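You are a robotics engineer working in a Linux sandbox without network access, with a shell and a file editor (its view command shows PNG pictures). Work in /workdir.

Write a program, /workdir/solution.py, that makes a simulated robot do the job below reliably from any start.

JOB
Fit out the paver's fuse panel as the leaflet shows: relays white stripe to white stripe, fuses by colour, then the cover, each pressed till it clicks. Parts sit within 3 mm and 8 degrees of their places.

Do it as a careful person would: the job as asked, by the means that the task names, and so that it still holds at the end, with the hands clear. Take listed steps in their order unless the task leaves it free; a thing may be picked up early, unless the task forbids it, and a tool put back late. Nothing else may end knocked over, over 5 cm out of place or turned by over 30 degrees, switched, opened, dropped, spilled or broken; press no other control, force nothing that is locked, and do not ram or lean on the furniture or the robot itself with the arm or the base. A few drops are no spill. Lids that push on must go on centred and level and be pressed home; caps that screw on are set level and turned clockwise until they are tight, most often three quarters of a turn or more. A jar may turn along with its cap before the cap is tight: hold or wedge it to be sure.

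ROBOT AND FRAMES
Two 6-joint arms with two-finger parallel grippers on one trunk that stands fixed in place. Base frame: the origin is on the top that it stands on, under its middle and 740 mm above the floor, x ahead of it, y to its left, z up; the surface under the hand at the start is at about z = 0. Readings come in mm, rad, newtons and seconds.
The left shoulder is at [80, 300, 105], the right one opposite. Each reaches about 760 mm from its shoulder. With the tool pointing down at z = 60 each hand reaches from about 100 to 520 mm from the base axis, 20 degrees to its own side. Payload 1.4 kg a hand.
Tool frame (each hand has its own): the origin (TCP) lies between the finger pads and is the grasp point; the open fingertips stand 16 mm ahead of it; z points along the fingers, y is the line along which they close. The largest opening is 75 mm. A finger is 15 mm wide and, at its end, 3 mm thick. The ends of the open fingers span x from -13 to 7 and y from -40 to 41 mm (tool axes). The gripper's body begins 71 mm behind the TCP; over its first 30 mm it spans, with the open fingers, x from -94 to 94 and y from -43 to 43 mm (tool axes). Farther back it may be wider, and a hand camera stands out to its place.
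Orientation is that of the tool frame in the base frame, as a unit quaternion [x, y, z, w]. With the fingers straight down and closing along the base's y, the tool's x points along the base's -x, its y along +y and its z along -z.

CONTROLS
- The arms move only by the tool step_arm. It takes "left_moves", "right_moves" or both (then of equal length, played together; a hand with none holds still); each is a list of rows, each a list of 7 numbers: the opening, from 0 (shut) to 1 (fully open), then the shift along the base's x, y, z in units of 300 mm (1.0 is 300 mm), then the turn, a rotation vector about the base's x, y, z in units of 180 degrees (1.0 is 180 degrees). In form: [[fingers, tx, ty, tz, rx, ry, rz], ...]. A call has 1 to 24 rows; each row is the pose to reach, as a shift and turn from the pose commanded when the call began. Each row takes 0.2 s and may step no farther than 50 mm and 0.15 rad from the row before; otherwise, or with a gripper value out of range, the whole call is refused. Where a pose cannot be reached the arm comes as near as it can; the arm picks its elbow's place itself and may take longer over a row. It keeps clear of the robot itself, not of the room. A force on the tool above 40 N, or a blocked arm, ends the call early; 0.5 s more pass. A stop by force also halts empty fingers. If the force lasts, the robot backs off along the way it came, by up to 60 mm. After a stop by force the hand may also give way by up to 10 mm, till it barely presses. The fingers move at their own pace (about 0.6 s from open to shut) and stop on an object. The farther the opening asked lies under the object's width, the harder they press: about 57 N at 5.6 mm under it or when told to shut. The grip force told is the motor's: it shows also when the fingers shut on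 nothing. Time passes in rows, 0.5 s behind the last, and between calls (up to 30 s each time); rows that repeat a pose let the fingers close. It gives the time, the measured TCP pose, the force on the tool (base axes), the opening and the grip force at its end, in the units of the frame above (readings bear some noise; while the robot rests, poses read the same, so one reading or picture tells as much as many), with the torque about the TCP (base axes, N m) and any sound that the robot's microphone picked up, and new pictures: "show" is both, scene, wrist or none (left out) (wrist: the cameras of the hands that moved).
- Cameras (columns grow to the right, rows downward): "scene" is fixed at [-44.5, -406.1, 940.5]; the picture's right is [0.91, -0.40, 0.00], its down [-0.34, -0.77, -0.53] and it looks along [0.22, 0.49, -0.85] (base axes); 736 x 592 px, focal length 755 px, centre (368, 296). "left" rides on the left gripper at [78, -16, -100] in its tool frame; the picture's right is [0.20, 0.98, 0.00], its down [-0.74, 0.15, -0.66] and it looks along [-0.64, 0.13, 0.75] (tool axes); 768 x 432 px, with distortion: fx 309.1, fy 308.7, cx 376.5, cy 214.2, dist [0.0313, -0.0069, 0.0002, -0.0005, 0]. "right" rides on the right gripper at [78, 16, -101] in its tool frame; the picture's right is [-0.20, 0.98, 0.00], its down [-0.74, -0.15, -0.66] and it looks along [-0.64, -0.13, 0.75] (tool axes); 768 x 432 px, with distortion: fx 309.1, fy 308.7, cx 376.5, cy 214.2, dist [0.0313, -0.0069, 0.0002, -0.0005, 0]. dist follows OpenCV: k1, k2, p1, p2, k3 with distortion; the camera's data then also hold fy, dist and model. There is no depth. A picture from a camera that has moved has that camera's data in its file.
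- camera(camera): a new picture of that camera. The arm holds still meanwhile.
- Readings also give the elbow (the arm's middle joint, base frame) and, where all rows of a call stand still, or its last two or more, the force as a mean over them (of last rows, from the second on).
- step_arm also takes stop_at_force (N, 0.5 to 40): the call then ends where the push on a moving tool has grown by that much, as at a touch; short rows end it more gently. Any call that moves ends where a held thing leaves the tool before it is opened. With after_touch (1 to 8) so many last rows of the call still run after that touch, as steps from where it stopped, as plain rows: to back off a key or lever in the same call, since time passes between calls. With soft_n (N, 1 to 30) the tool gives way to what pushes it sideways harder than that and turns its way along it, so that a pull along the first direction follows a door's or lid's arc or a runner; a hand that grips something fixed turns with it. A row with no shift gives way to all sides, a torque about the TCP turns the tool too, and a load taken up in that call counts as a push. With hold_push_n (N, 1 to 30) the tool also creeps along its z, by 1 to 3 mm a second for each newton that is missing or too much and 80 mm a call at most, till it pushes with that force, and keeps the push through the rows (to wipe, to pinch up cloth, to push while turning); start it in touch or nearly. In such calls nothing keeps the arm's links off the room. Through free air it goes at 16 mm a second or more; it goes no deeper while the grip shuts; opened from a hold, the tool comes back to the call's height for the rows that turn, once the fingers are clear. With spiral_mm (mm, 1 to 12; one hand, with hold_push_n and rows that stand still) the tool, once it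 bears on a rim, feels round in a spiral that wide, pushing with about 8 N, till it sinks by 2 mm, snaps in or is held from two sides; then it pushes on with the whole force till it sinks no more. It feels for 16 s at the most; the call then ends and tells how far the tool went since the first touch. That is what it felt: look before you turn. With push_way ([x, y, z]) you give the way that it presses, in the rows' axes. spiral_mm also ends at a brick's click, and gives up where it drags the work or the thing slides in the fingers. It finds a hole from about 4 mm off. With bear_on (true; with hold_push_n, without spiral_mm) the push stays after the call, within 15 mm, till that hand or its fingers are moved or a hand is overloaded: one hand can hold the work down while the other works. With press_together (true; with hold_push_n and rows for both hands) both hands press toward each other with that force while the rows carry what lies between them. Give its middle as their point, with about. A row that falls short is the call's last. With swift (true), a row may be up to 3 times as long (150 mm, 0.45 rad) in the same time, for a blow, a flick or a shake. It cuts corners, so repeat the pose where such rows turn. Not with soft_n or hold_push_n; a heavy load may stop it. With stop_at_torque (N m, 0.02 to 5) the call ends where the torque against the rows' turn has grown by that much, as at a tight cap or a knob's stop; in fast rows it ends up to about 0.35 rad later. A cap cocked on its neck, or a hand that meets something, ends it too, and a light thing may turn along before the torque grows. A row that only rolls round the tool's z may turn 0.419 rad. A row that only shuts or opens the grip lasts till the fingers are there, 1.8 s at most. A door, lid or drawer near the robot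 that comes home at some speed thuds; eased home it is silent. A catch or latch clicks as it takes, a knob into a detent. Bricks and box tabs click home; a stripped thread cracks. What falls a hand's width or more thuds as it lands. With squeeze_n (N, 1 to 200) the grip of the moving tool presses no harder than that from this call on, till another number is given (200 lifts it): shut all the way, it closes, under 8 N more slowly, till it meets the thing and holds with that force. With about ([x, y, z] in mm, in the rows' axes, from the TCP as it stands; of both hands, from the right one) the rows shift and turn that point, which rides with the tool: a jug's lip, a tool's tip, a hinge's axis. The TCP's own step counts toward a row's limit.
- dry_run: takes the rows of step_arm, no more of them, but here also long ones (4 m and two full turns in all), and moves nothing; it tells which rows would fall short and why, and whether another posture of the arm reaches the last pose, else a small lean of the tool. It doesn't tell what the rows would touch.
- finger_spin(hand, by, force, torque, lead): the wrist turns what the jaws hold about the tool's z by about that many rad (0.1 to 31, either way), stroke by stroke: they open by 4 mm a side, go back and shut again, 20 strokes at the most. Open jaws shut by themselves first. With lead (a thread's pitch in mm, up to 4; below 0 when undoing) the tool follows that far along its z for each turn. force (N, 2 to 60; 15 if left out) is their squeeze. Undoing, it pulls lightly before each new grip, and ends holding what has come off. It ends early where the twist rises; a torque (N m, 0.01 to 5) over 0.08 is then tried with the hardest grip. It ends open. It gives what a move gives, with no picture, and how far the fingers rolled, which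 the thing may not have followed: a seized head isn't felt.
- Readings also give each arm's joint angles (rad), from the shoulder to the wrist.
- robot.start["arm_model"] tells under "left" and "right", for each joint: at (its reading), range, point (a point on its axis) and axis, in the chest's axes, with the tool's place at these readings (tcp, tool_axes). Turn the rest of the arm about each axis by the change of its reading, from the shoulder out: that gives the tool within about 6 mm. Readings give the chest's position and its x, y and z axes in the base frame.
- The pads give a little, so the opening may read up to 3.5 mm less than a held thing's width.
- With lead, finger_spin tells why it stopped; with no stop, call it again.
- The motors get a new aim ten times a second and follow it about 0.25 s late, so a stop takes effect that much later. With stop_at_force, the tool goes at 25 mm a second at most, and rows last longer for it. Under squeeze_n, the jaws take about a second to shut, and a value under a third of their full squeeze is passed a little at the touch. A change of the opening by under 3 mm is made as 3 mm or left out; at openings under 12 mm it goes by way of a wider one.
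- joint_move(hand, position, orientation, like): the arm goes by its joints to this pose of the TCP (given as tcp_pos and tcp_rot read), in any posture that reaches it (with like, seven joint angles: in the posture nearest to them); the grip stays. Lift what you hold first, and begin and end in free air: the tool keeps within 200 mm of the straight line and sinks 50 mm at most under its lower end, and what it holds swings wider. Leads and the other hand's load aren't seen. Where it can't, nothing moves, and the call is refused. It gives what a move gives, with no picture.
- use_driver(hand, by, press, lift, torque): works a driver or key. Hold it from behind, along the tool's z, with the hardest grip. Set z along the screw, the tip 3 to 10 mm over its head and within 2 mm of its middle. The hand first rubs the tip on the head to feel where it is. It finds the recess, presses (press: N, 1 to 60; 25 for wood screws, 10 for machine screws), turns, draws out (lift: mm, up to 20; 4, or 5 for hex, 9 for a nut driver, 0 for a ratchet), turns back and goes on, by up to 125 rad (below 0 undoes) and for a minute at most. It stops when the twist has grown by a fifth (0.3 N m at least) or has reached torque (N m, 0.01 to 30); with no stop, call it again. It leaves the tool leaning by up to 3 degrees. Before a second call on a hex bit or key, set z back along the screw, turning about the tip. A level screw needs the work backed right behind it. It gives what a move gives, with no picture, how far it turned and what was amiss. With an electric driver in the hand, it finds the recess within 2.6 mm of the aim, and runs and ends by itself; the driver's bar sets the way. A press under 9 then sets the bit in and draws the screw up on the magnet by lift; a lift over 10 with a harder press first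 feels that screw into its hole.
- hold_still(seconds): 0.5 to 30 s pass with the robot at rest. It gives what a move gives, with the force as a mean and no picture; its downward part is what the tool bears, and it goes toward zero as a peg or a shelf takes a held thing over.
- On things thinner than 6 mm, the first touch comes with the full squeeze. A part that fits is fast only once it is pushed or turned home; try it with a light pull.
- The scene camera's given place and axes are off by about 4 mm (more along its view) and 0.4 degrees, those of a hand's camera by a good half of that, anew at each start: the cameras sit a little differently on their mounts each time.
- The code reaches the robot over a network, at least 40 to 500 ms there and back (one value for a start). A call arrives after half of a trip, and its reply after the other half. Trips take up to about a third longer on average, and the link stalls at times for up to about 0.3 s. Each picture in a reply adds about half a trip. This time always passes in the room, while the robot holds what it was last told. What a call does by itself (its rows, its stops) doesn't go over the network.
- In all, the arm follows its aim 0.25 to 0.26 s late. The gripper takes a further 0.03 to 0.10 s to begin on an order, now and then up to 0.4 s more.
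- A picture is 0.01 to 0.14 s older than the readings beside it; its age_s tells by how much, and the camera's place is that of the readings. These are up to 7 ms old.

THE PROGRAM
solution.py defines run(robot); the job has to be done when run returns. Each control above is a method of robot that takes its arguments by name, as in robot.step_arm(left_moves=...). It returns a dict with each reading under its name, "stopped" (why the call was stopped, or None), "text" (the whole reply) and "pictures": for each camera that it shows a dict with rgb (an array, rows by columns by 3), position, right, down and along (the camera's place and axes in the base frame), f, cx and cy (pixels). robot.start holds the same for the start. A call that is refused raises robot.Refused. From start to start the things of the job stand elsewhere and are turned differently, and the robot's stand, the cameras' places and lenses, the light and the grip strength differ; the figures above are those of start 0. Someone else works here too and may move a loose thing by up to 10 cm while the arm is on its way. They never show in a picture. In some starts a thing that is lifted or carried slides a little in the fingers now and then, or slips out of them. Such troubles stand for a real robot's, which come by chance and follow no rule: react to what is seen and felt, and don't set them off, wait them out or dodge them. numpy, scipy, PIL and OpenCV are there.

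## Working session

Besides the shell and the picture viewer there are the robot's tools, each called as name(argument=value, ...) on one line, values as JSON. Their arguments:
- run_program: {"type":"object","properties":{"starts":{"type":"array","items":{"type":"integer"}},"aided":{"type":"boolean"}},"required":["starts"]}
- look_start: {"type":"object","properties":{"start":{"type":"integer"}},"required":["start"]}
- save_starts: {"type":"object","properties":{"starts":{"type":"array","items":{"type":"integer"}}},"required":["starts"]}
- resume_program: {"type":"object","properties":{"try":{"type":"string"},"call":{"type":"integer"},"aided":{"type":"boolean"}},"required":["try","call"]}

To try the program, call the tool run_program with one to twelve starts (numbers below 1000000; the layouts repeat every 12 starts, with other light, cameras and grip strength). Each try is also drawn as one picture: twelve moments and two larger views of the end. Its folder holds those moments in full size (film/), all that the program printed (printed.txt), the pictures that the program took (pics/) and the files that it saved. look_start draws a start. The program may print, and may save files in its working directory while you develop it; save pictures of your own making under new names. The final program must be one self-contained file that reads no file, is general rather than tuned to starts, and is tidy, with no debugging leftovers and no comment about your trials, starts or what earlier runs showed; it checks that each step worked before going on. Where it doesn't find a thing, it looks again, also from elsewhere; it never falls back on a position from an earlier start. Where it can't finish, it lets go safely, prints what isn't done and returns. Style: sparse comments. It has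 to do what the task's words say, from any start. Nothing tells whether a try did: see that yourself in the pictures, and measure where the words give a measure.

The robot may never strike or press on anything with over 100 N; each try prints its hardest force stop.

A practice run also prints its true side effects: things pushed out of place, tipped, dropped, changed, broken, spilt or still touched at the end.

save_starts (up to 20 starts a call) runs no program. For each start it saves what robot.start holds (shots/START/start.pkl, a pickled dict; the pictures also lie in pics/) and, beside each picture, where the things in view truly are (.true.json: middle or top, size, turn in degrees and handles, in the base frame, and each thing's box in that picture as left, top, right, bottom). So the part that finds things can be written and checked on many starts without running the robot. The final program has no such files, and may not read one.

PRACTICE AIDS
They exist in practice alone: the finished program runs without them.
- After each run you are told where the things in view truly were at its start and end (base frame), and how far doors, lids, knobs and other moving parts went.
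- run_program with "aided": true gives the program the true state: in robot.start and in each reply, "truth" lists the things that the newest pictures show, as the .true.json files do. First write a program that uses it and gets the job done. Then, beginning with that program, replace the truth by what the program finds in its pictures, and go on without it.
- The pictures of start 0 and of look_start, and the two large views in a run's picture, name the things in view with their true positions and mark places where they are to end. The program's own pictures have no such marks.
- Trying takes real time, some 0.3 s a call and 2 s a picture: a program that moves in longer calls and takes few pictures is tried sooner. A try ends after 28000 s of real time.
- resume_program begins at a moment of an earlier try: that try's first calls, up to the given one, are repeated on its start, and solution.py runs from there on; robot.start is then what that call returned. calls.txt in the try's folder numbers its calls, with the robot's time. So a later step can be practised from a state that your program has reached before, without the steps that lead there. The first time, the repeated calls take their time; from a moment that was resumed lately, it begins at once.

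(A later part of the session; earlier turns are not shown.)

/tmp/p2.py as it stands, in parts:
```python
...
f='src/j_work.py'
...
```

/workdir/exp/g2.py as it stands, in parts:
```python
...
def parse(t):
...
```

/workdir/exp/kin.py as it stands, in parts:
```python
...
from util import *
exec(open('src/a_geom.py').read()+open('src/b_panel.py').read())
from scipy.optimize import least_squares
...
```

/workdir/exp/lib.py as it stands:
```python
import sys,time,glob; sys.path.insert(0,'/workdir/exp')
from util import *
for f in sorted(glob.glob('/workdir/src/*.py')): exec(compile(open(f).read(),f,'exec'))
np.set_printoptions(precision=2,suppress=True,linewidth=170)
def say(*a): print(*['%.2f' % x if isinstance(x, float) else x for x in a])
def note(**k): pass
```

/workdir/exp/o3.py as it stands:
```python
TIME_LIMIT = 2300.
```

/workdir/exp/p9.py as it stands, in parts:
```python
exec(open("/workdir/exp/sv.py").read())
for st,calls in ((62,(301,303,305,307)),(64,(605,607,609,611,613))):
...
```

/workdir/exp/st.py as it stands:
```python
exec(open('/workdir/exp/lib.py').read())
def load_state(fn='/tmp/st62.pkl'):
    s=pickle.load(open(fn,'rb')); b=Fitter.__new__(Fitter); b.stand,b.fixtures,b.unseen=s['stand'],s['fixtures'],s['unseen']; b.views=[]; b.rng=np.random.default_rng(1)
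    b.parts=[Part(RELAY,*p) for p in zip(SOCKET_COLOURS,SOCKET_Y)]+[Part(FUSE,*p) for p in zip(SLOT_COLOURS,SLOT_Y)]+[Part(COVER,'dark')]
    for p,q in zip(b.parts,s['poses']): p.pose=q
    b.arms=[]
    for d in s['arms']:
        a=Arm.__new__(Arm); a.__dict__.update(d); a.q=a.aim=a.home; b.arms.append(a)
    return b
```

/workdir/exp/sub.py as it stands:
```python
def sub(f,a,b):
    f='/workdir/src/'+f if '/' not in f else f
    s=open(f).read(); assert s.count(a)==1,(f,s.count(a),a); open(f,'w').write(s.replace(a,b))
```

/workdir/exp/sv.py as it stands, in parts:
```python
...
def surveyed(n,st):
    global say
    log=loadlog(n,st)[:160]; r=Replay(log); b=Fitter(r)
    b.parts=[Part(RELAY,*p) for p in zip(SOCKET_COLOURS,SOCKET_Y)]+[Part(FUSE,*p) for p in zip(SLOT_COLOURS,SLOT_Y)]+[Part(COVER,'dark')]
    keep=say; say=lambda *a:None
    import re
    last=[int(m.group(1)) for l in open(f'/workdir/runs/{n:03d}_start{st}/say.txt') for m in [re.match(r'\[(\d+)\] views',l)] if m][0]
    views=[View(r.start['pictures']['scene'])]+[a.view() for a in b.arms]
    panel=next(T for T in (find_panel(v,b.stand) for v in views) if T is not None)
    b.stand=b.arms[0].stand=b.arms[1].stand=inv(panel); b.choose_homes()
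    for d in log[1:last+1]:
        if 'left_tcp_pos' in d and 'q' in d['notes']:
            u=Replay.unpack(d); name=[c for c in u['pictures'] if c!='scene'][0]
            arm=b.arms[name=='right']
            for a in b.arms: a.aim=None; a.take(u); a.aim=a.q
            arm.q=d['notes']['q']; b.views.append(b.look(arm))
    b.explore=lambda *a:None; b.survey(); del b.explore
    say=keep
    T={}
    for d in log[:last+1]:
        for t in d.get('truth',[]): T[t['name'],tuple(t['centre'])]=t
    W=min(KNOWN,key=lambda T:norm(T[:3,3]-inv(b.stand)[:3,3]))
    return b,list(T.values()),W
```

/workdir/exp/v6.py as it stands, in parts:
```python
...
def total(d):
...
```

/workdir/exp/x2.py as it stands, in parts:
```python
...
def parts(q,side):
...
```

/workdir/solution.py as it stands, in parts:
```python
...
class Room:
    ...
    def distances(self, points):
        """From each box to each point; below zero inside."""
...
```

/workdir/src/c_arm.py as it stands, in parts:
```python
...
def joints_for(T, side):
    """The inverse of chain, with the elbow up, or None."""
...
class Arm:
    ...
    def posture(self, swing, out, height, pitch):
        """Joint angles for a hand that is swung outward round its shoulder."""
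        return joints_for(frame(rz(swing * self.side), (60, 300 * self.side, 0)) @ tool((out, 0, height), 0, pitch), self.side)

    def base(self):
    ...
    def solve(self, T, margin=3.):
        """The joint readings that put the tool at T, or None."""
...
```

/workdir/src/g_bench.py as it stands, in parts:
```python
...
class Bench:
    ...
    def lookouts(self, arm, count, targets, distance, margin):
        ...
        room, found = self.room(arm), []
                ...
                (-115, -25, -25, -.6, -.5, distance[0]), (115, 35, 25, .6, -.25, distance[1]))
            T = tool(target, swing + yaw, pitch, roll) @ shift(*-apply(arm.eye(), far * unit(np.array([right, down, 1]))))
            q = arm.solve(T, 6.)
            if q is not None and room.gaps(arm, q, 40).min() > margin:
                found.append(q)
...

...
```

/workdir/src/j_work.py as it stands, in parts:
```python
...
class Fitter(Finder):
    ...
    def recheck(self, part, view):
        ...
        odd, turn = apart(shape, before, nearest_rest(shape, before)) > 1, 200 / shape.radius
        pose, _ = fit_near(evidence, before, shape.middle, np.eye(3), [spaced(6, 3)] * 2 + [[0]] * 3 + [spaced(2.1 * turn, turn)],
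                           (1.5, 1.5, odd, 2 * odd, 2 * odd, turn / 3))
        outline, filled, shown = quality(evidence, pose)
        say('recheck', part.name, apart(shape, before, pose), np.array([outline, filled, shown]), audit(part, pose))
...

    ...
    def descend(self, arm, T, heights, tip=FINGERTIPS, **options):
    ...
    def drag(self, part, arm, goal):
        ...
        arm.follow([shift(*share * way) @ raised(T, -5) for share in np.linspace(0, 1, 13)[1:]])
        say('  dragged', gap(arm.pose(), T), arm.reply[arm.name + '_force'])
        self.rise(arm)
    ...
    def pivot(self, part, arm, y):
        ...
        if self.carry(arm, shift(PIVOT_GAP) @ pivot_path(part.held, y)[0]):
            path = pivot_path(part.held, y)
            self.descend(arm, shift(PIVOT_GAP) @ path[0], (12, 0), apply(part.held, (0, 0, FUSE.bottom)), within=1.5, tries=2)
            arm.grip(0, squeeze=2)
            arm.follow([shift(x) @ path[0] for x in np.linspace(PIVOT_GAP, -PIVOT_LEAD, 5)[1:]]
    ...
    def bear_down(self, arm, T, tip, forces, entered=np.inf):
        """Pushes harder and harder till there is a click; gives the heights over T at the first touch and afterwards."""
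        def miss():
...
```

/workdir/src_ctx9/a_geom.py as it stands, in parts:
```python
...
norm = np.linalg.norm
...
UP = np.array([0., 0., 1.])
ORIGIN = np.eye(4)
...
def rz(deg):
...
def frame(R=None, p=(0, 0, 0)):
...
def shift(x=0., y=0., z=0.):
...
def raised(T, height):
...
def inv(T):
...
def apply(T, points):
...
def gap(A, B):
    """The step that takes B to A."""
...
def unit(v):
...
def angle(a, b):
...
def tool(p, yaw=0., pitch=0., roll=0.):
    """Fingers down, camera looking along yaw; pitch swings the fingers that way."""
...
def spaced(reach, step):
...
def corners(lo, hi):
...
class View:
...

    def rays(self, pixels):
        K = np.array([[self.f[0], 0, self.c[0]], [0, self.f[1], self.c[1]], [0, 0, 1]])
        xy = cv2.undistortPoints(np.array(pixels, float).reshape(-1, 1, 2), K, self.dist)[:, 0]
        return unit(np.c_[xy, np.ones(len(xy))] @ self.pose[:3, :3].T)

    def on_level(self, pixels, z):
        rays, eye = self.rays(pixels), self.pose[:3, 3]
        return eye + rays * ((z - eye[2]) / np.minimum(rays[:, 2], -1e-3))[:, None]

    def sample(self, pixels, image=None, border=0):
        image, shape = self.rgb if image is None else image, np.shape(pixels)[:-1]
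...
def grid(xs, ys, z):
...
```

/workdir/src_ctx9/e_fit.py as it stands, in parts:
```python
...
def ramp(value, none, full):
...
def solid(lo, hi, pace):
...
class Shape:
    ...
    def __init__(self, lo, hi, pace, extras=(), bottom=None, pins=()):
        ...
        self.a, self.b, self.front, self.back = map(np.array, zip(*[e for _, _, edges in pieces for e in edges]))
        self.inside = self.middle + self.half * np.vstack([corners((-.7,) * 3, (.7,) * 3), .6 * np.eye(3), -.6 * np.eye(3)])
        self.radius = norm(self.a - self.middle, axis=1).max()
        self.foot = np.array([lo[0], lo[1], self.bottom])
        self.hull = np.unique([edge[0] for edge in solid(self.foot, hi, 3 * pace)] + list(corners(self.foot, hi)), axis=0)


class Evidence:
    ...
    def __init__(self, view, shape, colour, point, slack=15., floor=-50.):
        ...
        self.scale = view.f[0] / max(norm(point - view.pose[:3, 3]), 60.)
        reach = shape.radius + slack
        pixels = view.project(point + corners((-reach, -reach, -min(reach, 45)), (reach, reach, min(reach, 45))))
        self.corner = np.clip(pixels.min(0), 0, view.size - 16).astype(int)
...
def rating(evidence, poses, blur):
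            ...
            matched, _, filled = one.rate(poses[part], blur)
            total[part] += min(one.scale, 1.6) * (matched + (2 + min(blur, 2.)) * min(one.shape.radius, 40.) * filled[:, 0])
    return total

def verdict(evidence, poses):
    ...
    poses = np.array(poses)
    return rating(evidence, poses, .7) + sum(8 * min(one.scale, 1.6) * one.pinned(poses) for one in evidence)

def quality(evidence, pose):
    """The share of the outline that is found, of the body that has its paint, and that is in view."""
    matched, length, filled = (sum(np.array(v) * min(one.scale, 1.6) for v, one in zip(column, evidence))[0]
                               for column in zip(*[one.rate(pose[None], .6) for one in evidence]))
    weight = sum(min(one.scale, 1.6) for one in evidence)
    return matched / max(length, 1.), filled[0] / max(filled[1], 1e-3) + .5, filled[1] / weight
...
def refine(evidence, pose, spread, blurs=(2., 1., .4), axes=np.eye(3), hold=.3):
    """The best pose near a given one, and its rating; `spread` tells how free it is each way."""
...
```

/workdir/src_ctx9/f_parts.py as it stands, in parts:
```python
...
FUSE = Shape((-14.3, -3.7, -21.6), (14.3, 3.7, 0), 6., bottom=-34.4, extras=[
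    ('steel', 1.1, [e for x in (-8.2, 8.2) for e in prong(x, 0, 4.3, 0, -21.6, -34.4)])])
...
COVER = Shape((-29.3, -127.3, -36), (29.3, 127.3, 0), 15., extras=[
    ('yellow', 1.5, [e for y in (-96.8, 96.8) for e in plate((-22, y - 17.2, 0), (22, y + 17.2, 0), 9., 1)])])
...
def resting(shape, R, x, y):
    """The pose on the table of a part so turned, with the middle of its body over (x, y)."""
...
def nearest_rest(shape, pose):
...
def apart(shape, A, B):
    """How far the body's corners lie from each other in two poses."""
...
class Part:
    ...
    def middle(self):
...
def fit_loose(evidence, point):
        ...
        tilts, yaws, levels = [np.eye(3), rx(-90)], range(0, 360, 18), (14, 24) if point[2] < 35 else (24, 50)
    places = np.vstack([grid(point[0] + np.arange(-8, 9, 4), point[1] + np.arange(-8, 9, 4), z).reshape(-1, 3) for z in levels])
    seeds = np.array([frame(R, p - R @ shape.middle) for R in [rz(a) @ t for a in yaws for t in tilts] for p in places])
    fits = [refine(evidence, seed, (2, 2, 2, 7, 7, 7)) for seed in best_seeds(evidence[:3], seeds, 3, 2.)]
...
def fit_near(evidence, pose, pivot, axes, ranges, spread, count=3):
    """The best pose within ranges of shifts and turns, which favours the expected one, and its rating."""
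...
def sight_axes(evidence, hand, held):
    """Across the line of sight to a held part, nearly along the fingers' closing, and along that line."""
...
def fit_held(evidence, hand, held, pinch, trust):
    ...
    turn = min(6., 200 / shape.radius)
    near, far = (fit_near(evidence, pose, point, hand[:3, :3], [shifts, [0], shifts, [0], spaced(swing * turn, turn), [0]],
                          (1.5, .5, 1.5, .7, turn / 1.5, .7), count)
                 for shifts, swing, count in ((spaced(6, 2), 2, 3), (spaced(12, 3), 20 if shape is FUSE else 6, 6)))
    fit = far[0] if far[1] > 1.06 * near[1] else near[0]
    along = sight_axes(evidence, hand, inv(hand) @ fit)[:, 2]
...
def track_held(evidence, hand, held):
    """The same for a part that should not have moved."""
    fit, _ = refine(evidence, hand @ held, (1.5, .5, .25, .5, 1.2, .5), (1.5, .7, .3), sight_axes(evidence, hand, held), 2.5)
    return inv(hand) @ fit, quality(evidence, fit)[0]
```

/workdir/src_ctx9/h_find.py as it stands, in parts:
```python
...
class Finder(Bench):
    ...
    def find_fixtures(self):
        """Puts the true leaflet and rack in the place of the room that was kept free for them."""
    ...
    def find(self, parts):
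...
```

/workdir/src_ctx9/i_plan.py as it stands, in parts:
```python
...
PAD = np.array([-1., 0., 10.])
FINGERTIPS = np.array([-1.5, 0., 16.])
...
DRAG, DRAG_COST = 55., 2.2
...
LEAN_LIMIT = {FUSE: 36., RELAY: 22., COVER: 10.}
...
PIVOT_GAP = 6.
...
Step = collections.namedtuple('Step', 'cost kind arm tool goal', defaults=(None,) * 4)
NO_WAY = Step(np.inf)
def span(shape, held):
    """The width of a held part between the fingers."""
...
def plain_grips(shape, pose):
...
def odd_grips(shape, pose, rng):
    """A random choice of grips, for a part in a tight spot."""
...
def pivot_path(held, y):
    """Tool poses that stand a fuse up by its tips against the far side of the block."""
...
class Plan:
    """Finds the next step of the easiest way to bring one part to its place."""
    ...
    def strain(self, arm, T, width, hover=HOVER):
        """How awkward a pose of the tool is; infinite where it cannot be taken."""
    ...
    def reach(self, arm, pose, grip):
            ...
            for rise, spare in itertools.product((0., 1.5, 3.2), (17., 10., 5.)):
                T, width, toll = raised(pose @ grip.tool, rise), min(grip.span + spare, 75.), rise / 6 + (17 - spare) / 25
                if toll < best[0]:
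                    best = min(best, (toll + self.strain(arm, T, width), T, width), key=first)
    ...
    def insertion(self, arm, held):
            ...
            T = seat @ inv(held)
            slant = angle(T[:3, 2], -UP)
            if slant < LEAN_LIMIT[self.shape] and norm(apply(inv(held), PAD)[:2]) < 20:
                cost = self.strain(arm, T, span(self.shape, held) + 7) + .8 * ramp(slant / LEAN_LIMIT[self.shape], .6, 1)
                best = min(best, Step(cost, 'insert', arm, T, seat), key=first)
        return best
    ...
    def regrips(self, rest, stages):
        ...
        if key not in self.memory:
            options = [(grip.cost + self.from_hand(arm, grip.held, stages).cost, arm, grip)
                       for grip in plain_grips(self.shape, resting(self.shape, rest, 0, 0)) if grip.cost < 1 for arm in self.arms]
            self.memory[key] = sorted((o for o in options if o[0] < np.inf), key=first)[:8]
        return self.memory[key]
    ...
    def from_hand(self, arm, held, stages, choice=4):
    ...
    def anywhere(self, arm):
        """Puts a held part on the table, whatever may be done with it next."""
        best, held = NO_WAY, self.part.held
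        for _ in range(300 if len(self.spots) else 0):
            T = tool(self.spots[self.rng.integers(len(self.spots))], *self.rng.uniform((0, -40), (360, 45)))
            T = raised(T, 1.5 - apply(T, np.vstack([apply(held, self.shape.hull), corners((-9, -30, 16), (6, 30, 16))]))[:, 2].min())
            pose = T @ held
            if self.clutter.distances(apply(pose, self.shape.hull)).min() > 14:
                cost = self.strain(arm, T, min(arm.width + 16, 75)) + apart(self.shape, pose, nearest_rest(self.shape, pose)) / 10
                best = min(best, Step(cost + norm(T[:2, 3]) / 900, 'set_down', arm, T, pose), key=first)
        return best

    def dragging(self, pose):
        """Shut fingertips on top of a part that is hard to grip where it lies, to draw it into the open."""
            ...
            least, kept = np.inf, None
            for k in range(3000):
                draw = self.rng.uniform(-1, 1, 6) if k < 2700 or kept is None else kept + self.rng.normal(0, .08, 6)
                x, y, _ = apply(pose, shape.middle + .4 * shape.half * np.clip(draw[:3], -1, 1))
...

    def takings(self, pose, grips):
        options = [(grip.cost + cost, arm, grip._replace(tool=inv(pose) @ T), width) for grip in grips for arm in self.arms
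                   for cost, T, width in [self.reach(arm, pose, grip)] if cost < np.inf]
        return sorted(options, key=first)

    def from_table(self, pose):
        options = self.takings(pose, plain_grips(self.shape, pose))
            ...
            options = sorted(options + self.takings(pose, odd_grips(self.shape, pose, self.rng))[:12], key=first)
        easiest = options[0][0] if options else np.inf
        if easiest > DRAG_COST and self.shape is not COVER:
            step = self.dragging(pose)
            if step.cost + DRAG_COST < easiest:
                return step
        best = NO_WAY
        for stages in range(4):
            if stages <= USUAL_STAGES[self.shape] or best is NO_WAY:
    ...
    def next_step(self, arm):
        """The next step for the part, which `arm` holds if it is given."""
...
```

View /workdir/v/a.png

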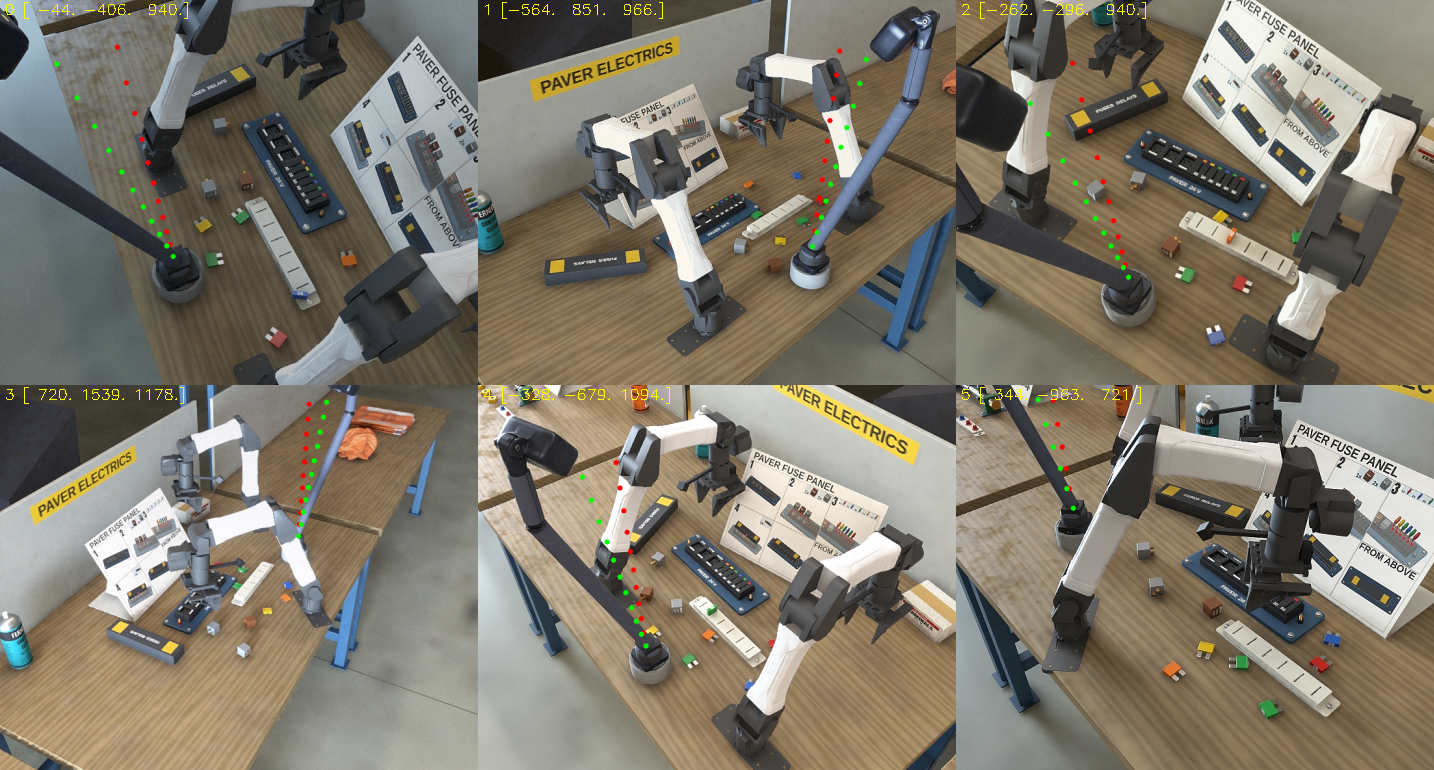

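```bash
cd /workdir; cat > exp/p12.py <<'EOF'
exec(open("/workdir/exp/sv.py").read())
for st in map(int,sys.argv[1:]):
    b,things,W=surveyed(23,st)
    _say=say; say=lambda *a:None
    b.find_fixtures(); b.find(b.parts); say=_say
    for p in b.parts[:3]: p.pose=p.seats[0]
    for a in b.arms: a.robot=None; a.reply={k:v for k,v in a.reply.items() if k!='pictures'}
    pickle.dump(dict(stand=b.stand,fixtures=b.fixtures,unseen=b.unseen,poses=[p.pose for p in b.parts],arms=[dict(a.__dict__) for a in b.arms]),open(f'/tmp/st{st}.pkl','wb'))
    print(st,'stand error',gap(W@b.stand,ORIGIN)*[1,1,1,57,57,57])
EOF
cat > exp/p13.py <<'EOF'
exec(open('/workdir/exp/st.py').read())
from collections import Counter
for st in map(int,sys.argv[1:]):
    b=load_state(f'/tmp/st{st}.pkl'); part=b.parts[6]; pl=Plan(b,part); pose=part.pose; shape=FUSE; hull=apply(pose,shape.hull); rng=np.random.default_rng(0)
    way=np.array([14,53,0]); out=[]
    for arm in b.arms:
        C=Counter()
        for _ in range(8000):
            draw=rng.uniform(-1,1,6); x,y,_=apply(pose,shape.middle+.4*shape.half*draw[:3])
            T=tool((x,y,hull[:,2].max()),*draw[3:]*(180,45,35))@shift(*-(FINGERTIPS+(6.5*np.sign(draw[4]),0,0)))
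            if pl.strain(arm,T,0)<np.inf: C['start']+=1; C['both']+=pl.strain(arm,shift(*way)@T,0)<np.inf
        out.append(dict(C))
    d=pl.dragging(pose); print(st,apply(inv(b.stand),part.middle()),out,'%.1f'%d.cost)
EOF
export OMP_NUM_THREADS=1 OPENBLAS_NUM_THREADS=1; (python exp/p12.py 50 38 26; python exp/p13.py 50 38 26) > /tmp/a.txt 2>&1 & (python exp/p12.py 14 74 62; python exp/p13.py 14 74 62) > /tmp/b.txt 2>&1; wait; cat /tmp/a.txt /tmp/b.txt
```

```text
50 stand error [-1.01 -1.25  0.    0.    0.    0.08]
38 stand error [-0.63 -0.84  0.    0.    0.    0.04]
26 stand error [-0.75 -1.86  0.    0.    0.    0.11]
50 [  24.76 -178.83    4.1 ] [{'start': 67, 'both': np.int64(22)}, {'start': 5, 'both': np.int64(1)}] 1.9
38 [  22.98 -179.15    4.1 ] [{'start': 70, 'both': np.int64(22)}, {'start': 20, 'both': np.int64(8)}] 1.9
26 [  23.76 -177.76    4.1 ] [{'start': 80, 'both': np.int64(29)}, {'start': 20, 'both': np.int64(8)}] 1.8
14 stand error [-0.28 -0.84  0.    0.    0.    0.05]
74 stand error [-0.38 -1.06  0.    0.    0.    0.09]
62 stand error [-0.66 -1.23  0.    0.    0.    0.06]
14 [  23.34 -178.92    4.1 ] [{'start': 67, 'both': np.int64(21)}, {'start': 18, 'both': np.int64(6)}] 2.0
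74 [  22.65 -178.8     4.1 ] [{'start': 65, 'both': np.int64(28)}, {'start': 13, 'both': np.int64(4)}] 2.2
62 [  22.55 -179.06    4.1 ] [{'start': 65, 'both': np.int64(24)}, {'start': 4, 'both': np.int64(1)}] 2.0
```

```bash
cd /workdir; python - <<'EOF'
exec(open('/workdir/exp/sub.py').read())
sub('i_plan.py','range(3000)','range(5000)')
sub('i_plan.py','k < 2700','k < 4600')
EOF
cat > exp/lint.py <<'EOF'
import ast,re,collections
s=open('/workdir/solution.py').read(); t=ast.parse(s)
for i,l in enumerate(s.splitlines(),1):
    if len(l)>120: print(i,len(l),l.strip()[:60])
words=collections.Counter(re.findall(r'\w+',s))
for n in ast.walk(t):
    if isinstance(n,(ast.FunctionDef,ast.ClassDef)) and words[n.name]<2 and not n.name.startswith('__'): print('unused',n.name)
    if isinstance(n,ast.Name) and isinstance(n.ctx,ast.Store) and words[n.id]<2: print('unused name',n.id,n.lineno)
    if isinstance(n,ast.Attribute) and isinstance(n.ctx,ast.Store) and len(re.findall(r'\.'+n.attr+r'\b',s))<2: print('unused attr',n.attr)
    if isinstance(n,ast.Import):
        for a in n.names:
            if words[a.asname or a.name]<2: print('unused import',a.name)
    if isinstance(n,ast.FunctionDef):
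        loads={m.id for m in ast.walk(n) if isinstance(m,ast.Name) and isinstance(m.ctx,ast.Load)}
        for m in ast.walk(n):
            if isinstance(m,ast.Name) and isinstance(m.ctx,ast.Store) and m.id not in loads and m.id!='_': print('unused local',n.name,m.id)
        for a in n.args.args:
            if a.arg not in loads and a.arg!='self': print('unused arg',n.name,a.arg)
print(len(s.splitlines()),'lines')
EOF
python build.py final; python exp/lint.py
```

```text
2025 lines
457 127 return joints_for(frame(rz(swing * self.side), (60, 300 * se
841 124 self.inside = self.middle + self.half * np.vstack([corners((
844 122 self.hull = np.unique([edge[0] for edge in solid(self.foot, 
920 124 total[part] += min(one.scale, 1.6) * (matched + (2 + min(blu
1055 128 places = np.vstack([grid(point[0] + np.arange(-8, 9, 4), poi
1116 123 near, far = (fit_near(evidence, pose, point, hand[:3, :3], [
1127 125 fit, _ = refine(evidence, hand @ held, (1.5, .5, .25, .5, 1.
1240 122 T = tool(target, swing + yaw, pitch, roll) @ shift(*-apply(a
1589 122 T, width, toll = raised(pose @ grip.tool, rise), min(grip.sp
1600 121 cost = self.strain(arm, T, span(self.shape, held) + 7) + .8 
1621 130 for grip in plain_grips(self.shape, resting(self.shape, rest
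1663 133 T = raised(T, 1.5 - apply(T, np.vstack([apply(held, self.sha
1666 130 cost = self.strain(arm, T, min(arm.width + 16, 75)) + apart(
1694 123 options = [(grip.cost + cost, arm, grip._replace(tool=inv(po
1764 130 pose, _ = fit_near(evidence, before, shape.middle, np.eye(3)
1879 126 self.descend(arm, shift(PIVOT_GAP) @ path[0], (12, 0), apply
1889 121 """Pushes harder and harder till there is a click; gives the
unused on_level
unused local find_bar layer
unused local find_bar layer
2025 lines
```

```bash
cd /workdir; python - <<'EOF'
exec(open('/workdir/exp/sub.py').read())
sub('a_geom.py','''    def on_level(self, pixels, z):
        rays, eye = self.rays(pixels), self.pose[:3, 3]
        return eye + rays * ((z - eye[2]) / np.minimum(rays[:, 2], -1e-3))[:, None]

''','')
sub('a_geom.py','''    def rays(self, pixels):
        K = np.array([[self.f[0], 0, self.c[0]], [0, self.f[1], self.c[1]], [0, 0, 1]])
        xy = cv2.undistortPoints(np.array(pixels, float).reshape(-1, 1, 2), K, self.dist)[:, 0]
        return unit(np.c_[xy, np.ones(len(xy))] @ self.pose[:3, :3].T)

''','')
sub('c_arm.py','''        return joints_for(frame(rz(swing * self.side), (60, 300 * self.side, 0)) @ tool((out, 0, height), 0, pitch), self.side)
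''','''        swung = frame(rz(swing * self.side), (60, 300 * self.side, 0))
        return joints_for(swung @ tool((out, 0, height), 0, pitch), self.side)
''')
sub('e_fit.py','''        self.inside = self.middle + self.half * np.vstack([corners((-.7,) * 3, (.7,) * 3), .6 * np.eye(3), -.6 * np.eye(3)])
''','''        shares = np.vstack([corners((-.7,) * 3, (.7,) * 3), .6 * np.eye(3), -.6 * np.eye(3)])
        self.inside = self.middle + self.half * shares
''')
sub('e_fit.py','''        self.hull = np.unique([edge[0] for edge in solid(self.foot, hi, 3 * pace)] + list(corners(self.foot, hi)), axis=0)
''','''        rim = [edge[0] for edge in solid(self.foot, hi, 3 * pace)]
        self.hull = np.unique([*rim, *corners(self.foot, hi)], axis=0)
''')
sub('e_fit.py','''            total[part] += min(one.scale, 1.6) * (matched + (2 + min(blur, 2.)) * min(one.shape.radius, 40.) * filled[:, 0])
''','''            total[part] += one.weight * (matched + (2 + min(blur, 2.)) * min(one.shape.radius, 40.) * filled[:, 0])
''')
sub('e_fit.py','''        reach = shape.radius + slack
''','''        self.weight = min(self.scale, 1.6)
        reach = shape.radius + slack
''')
sub('e_fit.py','8 * min(one.scale, 1.6) * one.pinned','8 * one.weight * one.pinned')
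sub('e_fit.py','np.array(v) * min(one.scale, 1.6) for','np.array(v) * one.weight for')
sub('e_fit.py','weight = sum(min(one.scale, 1.6) for one in evidence)','weight = sum(one.weight for one in evidence)')
sub('f_parts.py','''    places = np.vstack([grid(point[0] + np.arange(-8, 9, 4), point[1] + np.arange(-8, 9, 4), z).reshape(-1, 3) for z in levels])
''','''    places = np.vstack([grid(point[0] + spaced(8, 4), point[1] + spaced(8, 4), z).reshape(-1, 3) for z in levels])
''')
sub('f_parts.py','''    near, far = (fit_near(evidence, pose, point, hand[:3, :3], [shifts, [0], shifts, [0], spaced(swing * turn, turn), [0]],
                          (1.5, .5, 1.5, .7, turn / 1.5, .7), count)
                 for shifts, swing, count in ((spaced(6, 2), 2, 3), (spaced(12, 3), 20 if shape is FUSE else 6, 6)))
''','''
    def within(shifts, swing, count):
        ranges = [shifts, [0], shifts, [0], spaced(swing * turn, turn), [0]]
        return fit_near(evidence, pose, point, hand[:3, :3], ranges, (1.5, .5, 1.5, .7, turn / 1.5, .7), count)

    near, far = within(spaced(6, 2), 2, 3), within(spaced(12, 3), 20 if shape is FUSE else 6, 6)
''')
sub('f_parts.py','''    fit, _ = refine(evidence, hand @ held, (1.5, .5, .25, .5, 1.2, .5), (1.5, .7, .3), sight_axes(evidence, hand, held), 2.5)
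''','''    axes = sight_axes(evidence, hand, held)
    fit, _ = refine(evidence, hand @ held, (1.5, .5, .25, .5, 1.2, .5), (1.5, .7, .3), axes, 2.5)
''')
sub('g_bench.py','''            T = tool(target, swing + yaw, pitch, roll) @ shift(*-apply(arm.eye(), far * unit(np.array([right, down, 1]))))
            q = arm.solve(T, 6.)
''','''            seen_at = apply(arm.eye(), far * unit(np.array([right, down, 1])))
            q = arm.solve(tool(target, swing + yaw, pitch, roll) @ shift(*-seen_at), 6.)
''')
sub('i_plan.py','''                T, width, toll = raised(pose @ grip.tool, rise), min(grip.span + spare, 75.), rise / 6 + (17 - spare) / 25
''','''                T, width = raised(pose @ grip.tool, rise), min(grip.span + spare, 75.)
                toll = rise / 6 + (17 - spare) / 25
''')
sub('i_plan.py','''            slant = angle(T[:3, 2], -UP)
            if slant < LEAN_LIMIT[self.shape] and norm(apply(inv(held), PAD)[:2]) < 20:
                cost = self.strain(arm, T, span(self.shape, held) + 7) + .8 * ramp(slant / LEAN_LIMIT[self.shape], .6, 1)
''','''            slant = angle(T[:3, 2], -UP) / LEAN_LIMIT[self.shape]
            if slant < 1 and norm(apply(inv(held), PAD)[:2]) < 20:
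                cost = self.strain(arm, T, span(self.shape, held) + 7) + .8 * ramp(slant, .6, 1)
''')
sub('i_plan.py','''            options = [(grip.cost + self.from_hand(arm, grip.held, stages).cost, arm, grip)
                       for grip in plain_grips(self.shape, resting(self.shape, rest, 0, 0)) if grip.cost < 1 for arm in self.arms]
''','''            grips = [grip for grip in plain_grips(self.shape, resting(self.shape, rest, 0, 0)) if grip.cost < 1]
            options = [(grip.cost + self.from_hand(arm, grip.held, stages).cost, arm, grip)
                       for grip in grips for arm in self.arms]
''')
sub('i_plan.py','''        best, held = NO_WAY, self.part.held
        for _ in range(300 if len(self.spots) else 0):
''','''        best, shape, held = NO_WAY, self.shape, self.part.held
        ends = np.vstack([apply(held, shape.hull), corners((-9, -30, 16), (6, 30, 16))])
        for _ in range(300 if len(self.spots) else 0):
''')
sub('i_plan.py','''            T = raised(T, 1.5 - apply(T, np.vstack([apply(held, self.shape.hull), corners((-9, -30, 16), (6, 30, 16))]))[:, 2].min())
            pose = T @ held
            if self.clutter.distances(apply(pose, self.shape.hull)).min() > 14:
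                cost = self.strain(arm, T, min(arm.width + 16, 75)) + apart(self.shape, pose, nearest_rest(self.shape, pose)) / 10
                best = min(best, Step(cost + norm(T[:2, 3]) / 900, 'set_down', arm, T, pose), key=first)
''','''            T = raised(T, 1.5 - apply(T, ends)[:, 2].min())
            pose = T @ held
            if self.clutter.distances(apply(pose, shape.hull)).min() > 14:
                tumble = apart(shape, pose, nearest_rest(shape, pose))
                cost = self.strain(arm, T, min(arm.width + 16, 75)) + tumble / 10 + norm(T[:2, 3]) / 900
                best = min(best, Step(cost, 'set_down', arm, T, pose), key=first)
''')
sub('i_plan.py','''        options = [(grip.cost + cost, arm, grip._replace(tool=inv(pose) @ T), width) for grip in grips for arm in self.arms
                   for cost, T, width in [self.reach(arm, pose, grip)] if cost < np.inf]
        return sorted(options, key=first)
''','''        options = []
        for grip, arm in itertools.product(grips, self.arms):
            cost, T, width = self.reach(arm, pose, grip)
            if cost < np.inf:
                options.append((grip.cost + cost, arm, grip._replace(tool=inv(pose) @ T), width))
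        return sorted(options, key=first)
''')
sub('j_work.py','''        pose, _ = fit_near(evidence, before, shape.middle, np.eye(3), [spaced(6, 3)] * 2 + [[0]] * 3 + [spaced(2.1 * turn, turn)],
                           (1.5, 1.5, odd, 2 * odd, 2 * odd, turn / 3))
''','''        ranges = [spaced(6, 3), spaced(6, 3), [0], [0], [0], spaced(2.1 * turn, turn)]
        spread = (1.5, 1.5, odd, 2 * odd, 2 * odd, turn / 3)
        pose, _ = fit_near(evidence, before, shape.middle, np.eye(3), ranges, spread)
''')
sub('j_work.py','''            path = pivot_path(part.held, y)
            self.descend(arm, shift(PIVOT_GAP) @ path[0], (12, 0), apply(part.held, (0, 0, FUSE.bottom)), within=1.5, tries=2)
''','''            path, tips = pivot_path(part.held, y), apply(part.held, (0, 0, FUSE.bottom))
            self.descend(arm, shift(PIVOT_GAP) @ path[0], (12, 0), tips, within=1.5, tries=2)
''')
sub('j_work.py','"""Pushes harder and harder till there is a click; gives the heights over T at the first touch and afterwards."""','"""Pushes harder and harder till there is a click; gives the heights over T at the touch and at the end."""')
EOF
grep -n "floor\|\.rays\|on_level" src/*.py; python build.py final; python exp/lint.py; grep -n "^ *#" solution.py
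```

```text
src/e_fit.py:93:    def __init__(self, view, shape, colour, point, slack=15., floor=-50.):
src/e_fit.py:94:        self.view, self.shape, self.colour, self.floor = view, shape, colour, floor
src/e_fit.py:134:        shown = (front | back) & (a[..., 2] + b[..., 2] > 2 * self.floor)
2032 lines
unused local find_bar layer
unused local find_bar layer
2032 lines
28:# ---------------------------------------------------------------- geometry
120:# ---------------------------------------------------------------- pictures
170:# ---------------------------------------------------------------- the panel
171:# Panel frame: on the table under the block's middle, x towards the colour tags, y towards the relays.
180:# Printed marks: middle, half sizes and inked area. Tags, numbers, stripes, names, plate lettering.
346:# ---------------------------------------------------------------- the arms
347:# Joint angles are in degrees. Poses are true poses in the panel's frame unless they are called read.
356:# What sets the true arm apart from its readings: joint zeros, sag, base and camera mount.
634:# ---------------------------------------------------------------- keeping clear
754:# ---------------------------------------------------------------- shapes in pictures
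972:# ---------------------------------------------------------------- the parts
973:# A part's frame: the middle of its head, z up when it is fitted, x across the panel.
1130:# ---------------------------------------------------------------- looking round
1327:# ---------------------------------------------------------------- finding things
1466:# ---------------------------------------------------------------- planning
1467:# A part goes to its place through grips; between two grips it is set down where the next one is easy.
1733:# ---------------------------------------------------------------- the work
1735:# Heights over its seat at which a part meets the panel, and under which it has entered.
1934:            # Where the part met the panel tells its distance from the camera better than a picture does.
```

```bash
cd /workdir; python - <<'EOF'
exec(open('/workdir/exp/sub.py').read())
sub('e_fit.py','point, slack=15., floor=-50.):','point, slack=15.):')
sub('e_fit.py','self.view, self.shape, self.colour, self.floor = view, shape, colour, floor','self.view, self.shape = view, shape')
sub('e_fit.py','shown = (front | back) & (a[..., 2] + b[..., 2] > 2 * self.floor)','shown = front | back')
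EOF
grep -n "one\.colour\|evidence\[0\]\.colour\|self\.colour" src/*.py; echo "TIME_LIMIT = 2800." > exp/o3.py
export OMP_NUM_THREADS=1 OPENBLAS_NUM_THREADS=1; cat > exp/p14.py <<'EOF'
exec(open("/workdir/exp/sv.py").read())
b,things,W=surveyed(21,int(sys.argv[1]))
_say=say; say=lambda *a:None
b.find_fixtures(); b.find(b.parts); say=_say
print(len(b.fixtures),len(b.unseen))
for p in b.parts:
    t0=time.time(); s=Plan(b,p).next_step(None); print(p.name,s.kind,s.arm and s.arm.name,'%.1f'%s.cost,'%.0fs'%(time.time()-t0)); p.pose=p.seats[0]
EOF
python exp/p14.py 66 > /tmp/a.txt 2>&1 & python exp/p14.py 64 > /tmp/b.txt 2>&1; wait; paste /tmp/a.txt /tmp/b.txt; python build.py dev exp/o3.py
```

```text
src/f_parts.py:52:        self.shape, self.colour = shape, colour
5 0	5 0
grey relay take right 6.0 7s	grey relay take left 5.1 1s
brown relay take left 4.8 1s	brown relay drag left 0.0 8s
grey relay take left 5.0 1s	grey relay take right 4.8 1s
orange fuse drag right 0.0 10s	orange fuse take right 3.6 1s
yellow fuse drag left 0.0 10s	yellow fuse drag right 0.0 11s
green fuse take left 0.8 0s	green fuse drag left 0.0 11s
blue fuse take left 1.7 0s	blue fuse take left 2.8 0s
green fuse drag left 0.0 11s	green fuse take left 0.1 0s
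red fuse take left 0.6 0s	red fuse take right 2.7 1s
cover take left 0.0 0s	cover take left 0.0 0s
2153 lines
```

```bash
cd /workdir; export OMP_NUM_THREADS=1 OPENBLAS_NUM_THREADS=1; cat > exp/p15.py <<'EOF'
exec(open("/workdir/exp/sv.py").read())
import os
for a in sys.argv[1:]:
    n,st=map(int,a.split(':'))
    if not os.path.exists(f'/tmp/st{st}.pkl') or st==62:
        b,things,W=surveyed(n,st)
        _say=say; say=lambda *a:None
        b.find_fixtures(); b.find(b.parts); say=_say
        for a in b.arms: a.robot=None; a.reply={k:v for k,v in a.reply.items() if k!='pictures'}
        pickle.dump(dict(stand=b.stand,fixtures=b.fixtures,unseen=b.unseen,poses=[p.pose for p in b.parts],arms=[dict(a.__dict__) for a in b.arms]),open(f'/tmp/st{st}.pkl','wb'))
EOF
cat > exp/p16.py <<'EOF'
exec(open('/workdir/exp/st.py').read())
for st in map(int,sys.argv[1:]):
    b=load_state(f'/tmp/st{st}.pkl'); print('--- layout',st%12)
    for p in b.parts:
        if p.pose is None: print(p.name,'missing'); continue
        pl=Plan(b,p); o=pl.takings(p.pose,plain_grips(p.shape,p.pose))
        if not o or o[0][0]>1.8:
            o2=pl.takings(p.pose,odd_grips(p.shape,p.pose,pl.rng)); hull=apply(p.pose,p.shape.hull); D=pl.clutter.distances(hull).min(1)
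            print(p.name,apply(inv(b.stand),p.middle()).round(),'tilt %.0f'%angle(p.pose[:3,2],UP),'low %.1f'%hull[:,2].min(),'near',[(int(k),round(float(D[k]),1)) for k in np.argsort(D)[:2]],'plain',[(round(float(x[0]),1),round(x[2].span)) for x in o[:2]],'odd',[(round(float(x[0]),1),round(x[2].span)) for x in o2[:2]])
        p.pose=p.seats[0]
EOF
(python exp/p15.py 21:60 21:61 21:62 21:63 21:64 21:65; python exp/p16.py 60 61 62 63 64 65) > /tmp/a.txt 2>&1 & (python exp/p15.py 21:66 21:67 21:68 21:69 20:58 20:59; python exp/p16.py 66 67 68 69 58 59) > /tmp/b.txt 2>&1; wait; cat /tmp/a.txt /tmp/b.txt
```

```text
--- layout 0
green fuse [173.  78.   4.] tilt 90 low 0.4 near [(9, 4.3), (8, 4.8)] plain [(2.4, 34), (3.0, 34)] odd [(2.5, 34), (2.5, 34)]
red fuse [ 127. -192.    4.] tilt 90 low 0.4 near [(16, 12.6), (21, 19.0)] plain [(2.5, 34), (2.8, 34)] odd [(2.6, 34), (2.6, 34)]
--- layout 1
brown relay [76. 50. 14.] tilt 90 low 0.0 near [(11, 20.5), (17, 20.5)] plain [(3.0, 28), (3.5, 38)] odd [(1.6, 28), (1.6, 28)]
red fuse [ 176. -274.    4.] tilt 90 low 0.4 near [(9, 3.3), (8, 12.0)] plain [(2.6, 29), (2.7, 29)] odd [(2.2, 29), (2.4, 29)]
--- layout 2
yellow fuse [256. -58.   4.] tilt 90 low 0.4 near [(9, 1.8), (8, 2.3)] plain [(3.2, 34), (3.2, 34)] odd [(3.0, 34), (3.0, 34)]
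blue fuse [  23. -180.    4.] tilt 90 low 0.4 near [(16, 0.9), (21, 4.4)] plain [] odd []
--- layout 3
blue fuse [ 94. 165.   4.] tilt 90 low 0.4 near [(20, 10.0), (15, 18.2)] plain [(2.8, 29), (4.2, 34)] odd [(2.8, 29), (3.4, 29)]
green fuse [268. 117.   4.] tilt 90 low 0.4 near [(0, 4.8), (9, 5.2)] plain [(2.8, 34), (2.9, 34)] odd [(2.7, 34), (2.8, 34)]
--- layout 4
brown relay [118. 199.  14.] tilt 90 low 0.0 near [(15, 0.4), (20, 2.1)] plain [(2.7, 28), (5.1, 38)] odd [(2.4, 28), (2.4, 28)]
yellow fuse [61. 88.  4.] tilt 90 low 0.4 near [(11, 28.2), (17, 28.2)] plain [(2.8, 34), (2.9, 34)] odd [(2.2, 29), (2.6, 34)]
green fuse [ 84. -42.   4.] tilt 90 low 0.4 near [(11, 24.2), (17, 24.2)] plain [(2.9, 34), (2.9, 34)] odd [(2.4, 29), (2.4, 29)]
--- layout 5
green fuse [ 395. -363.    3.] tilt 88 low -2.2 near [(9, 4.5), (8, 5.0)] plain [(1.9, 29), (2.0, 29)] odd [(2.3, 29), (2.3, 29)]
--- layout 6
grey relay [148. 219.  14.] tilt 90 low 0.0 near [(23, 28.4), (15, 29.5)] plain [(3.1, 28), (3.1, 28)] odd [(2.0, 28), (2.1, 28)]
orange fuse [68. 65.  4.] tilt 90 low 0.4 near [(11, 28.4), (17, 28.4)] plain [(3.4, 34), (3.5, 34)] odd [(2.9, 29), (3.0, 29)]
yellow fuse [258.  69.   4.] tilt 90 low 0.4 near [(0, 0.9), (9, 1.0)] plain [(3.5, 34), (3.5, 34)] odd [(3.4, 34), (3.4, 34)]
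green fuse [ 65. -55.   4.] tilt 90 low 0.4 near [(11, 10.7), (17, 10.7)] plain [(3.4, 34), (4.9, 34)] odd [(3.4, 34), (3.4, 34)]
--- layout 7
--- layout 8
green fuse [256. -46.   8.] tilt 102 low 1.4 near [(0, -0.9), (8, 2.4)] plain [] odd [(3.4, 29), (3.4, 29)]
--- layout 9
orange fuse [ 255. -113.    8.] tilt 102 low 0.1 near [(0, -2.6), (9, 0.1)] plain [] odd [(3.3, 29), (3.3, 29)]
green fuse [ 67. -66.   4.] tilt 90 low 0.4 near [(11, 24.8), (17, 24.8)] plain [(3.1, 34), (3.4, 34)] odd [(2.9, 34), (3.1, 34)]
--- layout 10
--- layout 11
green fuse [ 137. -249.    4.] tilt 90 low 0.4 near [(19, 19.8), (16, 21.5)] plain [] odd [(5.7, 29)]
red fuse [ 135. -364.    4.] tilt 90 low 0.4 near [(16, 7.6), (21, 19.1)] plain [(3.9, 29)] odd [(3.9, 29), (4.0, 29)]
```

```bash
cd /workdir; python - <<'EOF'
s=open('src/i_plan.py').read()
a=s.index('    def dragging(self, pose):'); b=s.index('    def takings(self, pose, grips):'); c=s.index('    def from_table(self, pose):')
takings=s[b:c]
new='''    def outlets(self, pose):
        """The ways along which a part can slide over the table, with the cost of gripping it there."""
        hull, middle, found = apply(pose, self.shape.hull), apply(pose, self.shape.middle), []
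        for way in (rz(yaw) @ (DRAG, 0, 0) for yaw in range(0, 360, 15)):
            room = [self.clutter.distances(hull + share * way).min() for share in np.linspace(0, 1, 8)]
            if min(room) > min(room[0] - 1, 5) and norm(middle + way) < max(norm(middle) + 10, 250):
                moved = shift(*way) @ pose
                found += [(option[0], way) for option in self.takings(moved, plain_grips(self.shape, moved))[:1]]
        return sorted(found, key=first)

    def dragging(self, pose, limit):
        """Shut fingertips on top of a part that is hard to grip where it lies, to draw it into the open."""
        shape, best = self.shape, Step(limit)
        heights = apply(pose, shape.hull)[:, 2]
        outlets = self.outlets(pose) if shape is not COVER and heights.min() < 3 and heights.max() < 32 else []
        for arm in self.arms if outlets and outlets[0][0] < limit else ():
            for k in range(4000):
                draw = best.goal[2] + self.rng.normal(0, .08, 6) if k > 3600 and best.arm is arm else self.rng.uniform(-1, 1, 6)
                x, y, _ = apply(pose, shape.middle + .4 * shape.half * np.clip(draw[:3], -1, 1))
                lowest = FINGERTIPS + (6.5 * np.sign(draw[4]), 0, 0)
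                T = tool((x, y, heights.max()), *draw[3:] * (180, 45, 35)) @ shift(*-lowest)
                cost = self.strain(arm, T, 0) + angle(T[:3, 2], -UP) / 100
                for later, way in itertools.takewhile(lambda outlet: cost + outlet[0] < best.cost, outlets):
                    if all(self.strain(arm, shift(*share * way) @ T, 0) < cost + 1.5 for share in (1, .6, .3)):
                        best = Step(cost + later, 'drag', arm, T, (inv(pose) @ T, way, draw))
        return best

'''
s=s[:a]+takings+new+s[c:]
s=s.replace('''        easiest = options[0][0] if options else np.inf
        if easiest > DRAG_COST and self.shape is not COVER:
            step = self.dragging(pose)
            if step.cost + DRAG_COST < easiest:
                return step
        best = NO_WAY
''','''        easiest = options[0][0] if options else np.inf
        best = self.dragging(pose, easiest - DRAG_COST) if easiest > DRAG_COST else NO_WAY
        if best.kind:
            return best
        best = NO_WAY
''')
open('src/i_plan.py','w').write(s)
EOF
cat > exp/p17.py <<'EOF'
exec(open('/workdir/exp/st.py').read())
for st in map(int,sys.argv[1:]):
    b=load_state(f'/tmp/st{st}.pkl'); print('--- layout',st%12,st)
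    for p in b.parts:
        if p.pose is None: print(p.name,'missing'); continue
        pl=Plan(b,p); o=pl.takings(p.pose,plain_grips(p.shape,p.pose))
        if not o or o[0][0]>2.2:
            t0=time.time(); s=pl.next_step(None)
            print(p.name,apply(inv(b.stand),p.middle()).round(),s.kind,s.arm and s.arm.name,'%.1f'%s.cost,s.goal[1].round() if s.kind=='drag' else ('grip',s.goal and round(s.goal[0].span)),'%.0fs'%(time.time()-t0))
        p.pose=p.seats[0]
EOF
export OMP_NUM_THREADS=1 OPENBLAS_NUM_THREADS=1; python exp/p17.py 60 61 62 63 64 50 38 > /tmp/a.txt 2>&1 & python exp/p17.py 66 68 69 59 26 14 74 > /tmp/b.txt 2>&1; wait; cat /tmp/a.txt /tmp/b.txt
```

```text
--- layout 0 60
green fuse [173.  78.   4.] drag left 0.0 [-55.   0.   0.] 11s
red fuse [ 127. -192.    4.] drag right 0.0 [55.  0.  0.] 11s
--- layout 1 61
brown relay [76. 50. 14.] take left 6.3 ('grip', 28) 6s
red fuse [ 176. -274.    4.] take right 4.6 ('grip', 29) 6s
--- layout 2 62
yellow fuse [256. -58.   4.] take right 5.2 ('grip', 34) 5s
blue fuse [  23. -180.    4.] drag left 1.7 [28. 48.  0.] 10s
--- layout 3 63
blue fuse [ 94. 165.   4.] drag right 0.0 [28. 48.  0.] 12s
green fuse [268. 117.   4.] take left 4.9 ('grip', 34) 6s
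--- layout 4 64
brown relay [118. 199.  14.] drag left 0.0 [55.  0.  0.] 9s
yellow fuse [61. 88.  4.] drag right 0.0 [55.  0.  0.] 14s
green fuse [ 84. -42.   4.] drag left 0.0 [53. 14.  0.] 12s
--- layout 2 50
yellow fuse [257. -58.   4.] take left 5.4 ('grip', 34) 5s
blue fuse [  25. -179.    4.] drag left 2.1 [14. 53.  0.] 10s
--- layout 2 38
yellow fuse [257. -58.   4.] take right 5.2 ('grip', 34) 5s
blue fuse [  23. -179.    4.] drag left 1.7 [28. 48.  0.] 11s
--- layout 6 66
grey relay [148. 219.  14.] take right 6.0 ('grip', 28) 7s
orange fuse [68. 65.  4.] drag left 0.1 [39. 39.  0.] 11s
yellow fuse [258.  69.   4.] take left 5.6 ('grip', 34) 7s
green fuse [ 65. -55.   4.] take left 5.8 ('grip', 34) 7s
--- layout 8 68
green fuse [256. -46.   8.] take right 6.7 ('grip', 34) 9s
--- layout 9 69
orange fuse [ 255. -113.    8.] take right 5.6 ('grip', 29) 7s
green fuse [ 67. -66.   4.] drag left 0.0 [53. 14.  0.] 13s
--- layout 11 59
green fuse [ 137. -249.    4.] drag right 0.7 [ 0. 55.  0.] 8s
red fuse [ 135. -364.    4.] drag right 0.1 [ 48. -28.   0.] 6s
--- layout 2 26
yellow fuse [257. -57.   4.] take left 5.3 ('grip', 34) 5s
blue fuse [  24. -178.    4.] drag left 2.1 [14. 53.  0.] 10s
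--- layout 2 14
yellow fuse [256. -58.   4.] take left 5.4 ('grip', 34) 5s
blue fuse [  23. -179.    4.] drag left 1.8 [28. 48.  0.] 10s
--- layout 2 74
yellow fuse [256. -58.   4.] take left 5.4 ('grip', 34) 5s
blue fuse [  23. -179.    4.] drag left 1.7 [28. 48.  0.] 10s
```

```bash
cd /workdir; python - <<'EOF'
exec(open('/workdir/exp/sub.py').read())
sub('i_plan.py','''            for k in range(4000):
                draw = best.goal[2] + self.rng.normal(0, .08, 6) if k > 3600 and best.arm is arm else self.rng.uniform(-1, 1, 6)
''','''            kept = None
            for k in range(4000):
                draw = self.rng.uniform(-1, 1, 6) if k < 3600 or kept is None else self.rng.normal(kept, .08)
''')
sub('i_plan.py',"best = Step(cost + later, 'drag', arm, T, (inv(pose) @ T, way, draw))","best, kept = Step(cost + later, 'drag', arm, T, (inv(pose) @ T, way)), draw")
sub('i_plan.py','''        best = self.dragging(pose, easiest - DRAG_COST) if easiest > DRAG_COST else NO_WAY
        if best.kind:
            return best
        best = NO_WAY
''','''        if easiest > DRAG_COST:
            step = self.dragging(pose, easiest - DRAG_COST)
            if step.kind:
                return step
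        best = NO_WAY
''')
sub('j_work.py',"gap(arm.pose(), T), arm.reply[arm.name + '_force'])","gap(arm.pose(), T), way, arm.force)")
EOF
export OMP_NUM_THREADS=1 OPENBLAS_NUM_THREADS=1; python exp/p17.py 62 > /tmp/a.txt 2>&1 & python exp/p17.py 59 > /tmp/b.txt 2>&1; wait; cat /tmp/a.txt /tmp/b.txt; python build.py final; python exp/lint.py; python build.py dev exp/o3.py
```

```text
--- layout 2 62
yellow fuse [256. -58.   4.] take right 5.2 ('grip', 34) 5s
blue fuse [  23. -180.    4.] drag left 1.8 [28. 48.  0.] 11s
--- layout 11 59
green fuse [ 137. -249.    4.] drag right 0.7 [ 0. 55.  0.] 8s
red fuse [ 135. -364.    4.] drag right 0.1 [ 48. -28.   0.] 6s
2037 lines
unused local find_bar layer
unused local find_bar layer
2037 lines
2158 lines
```

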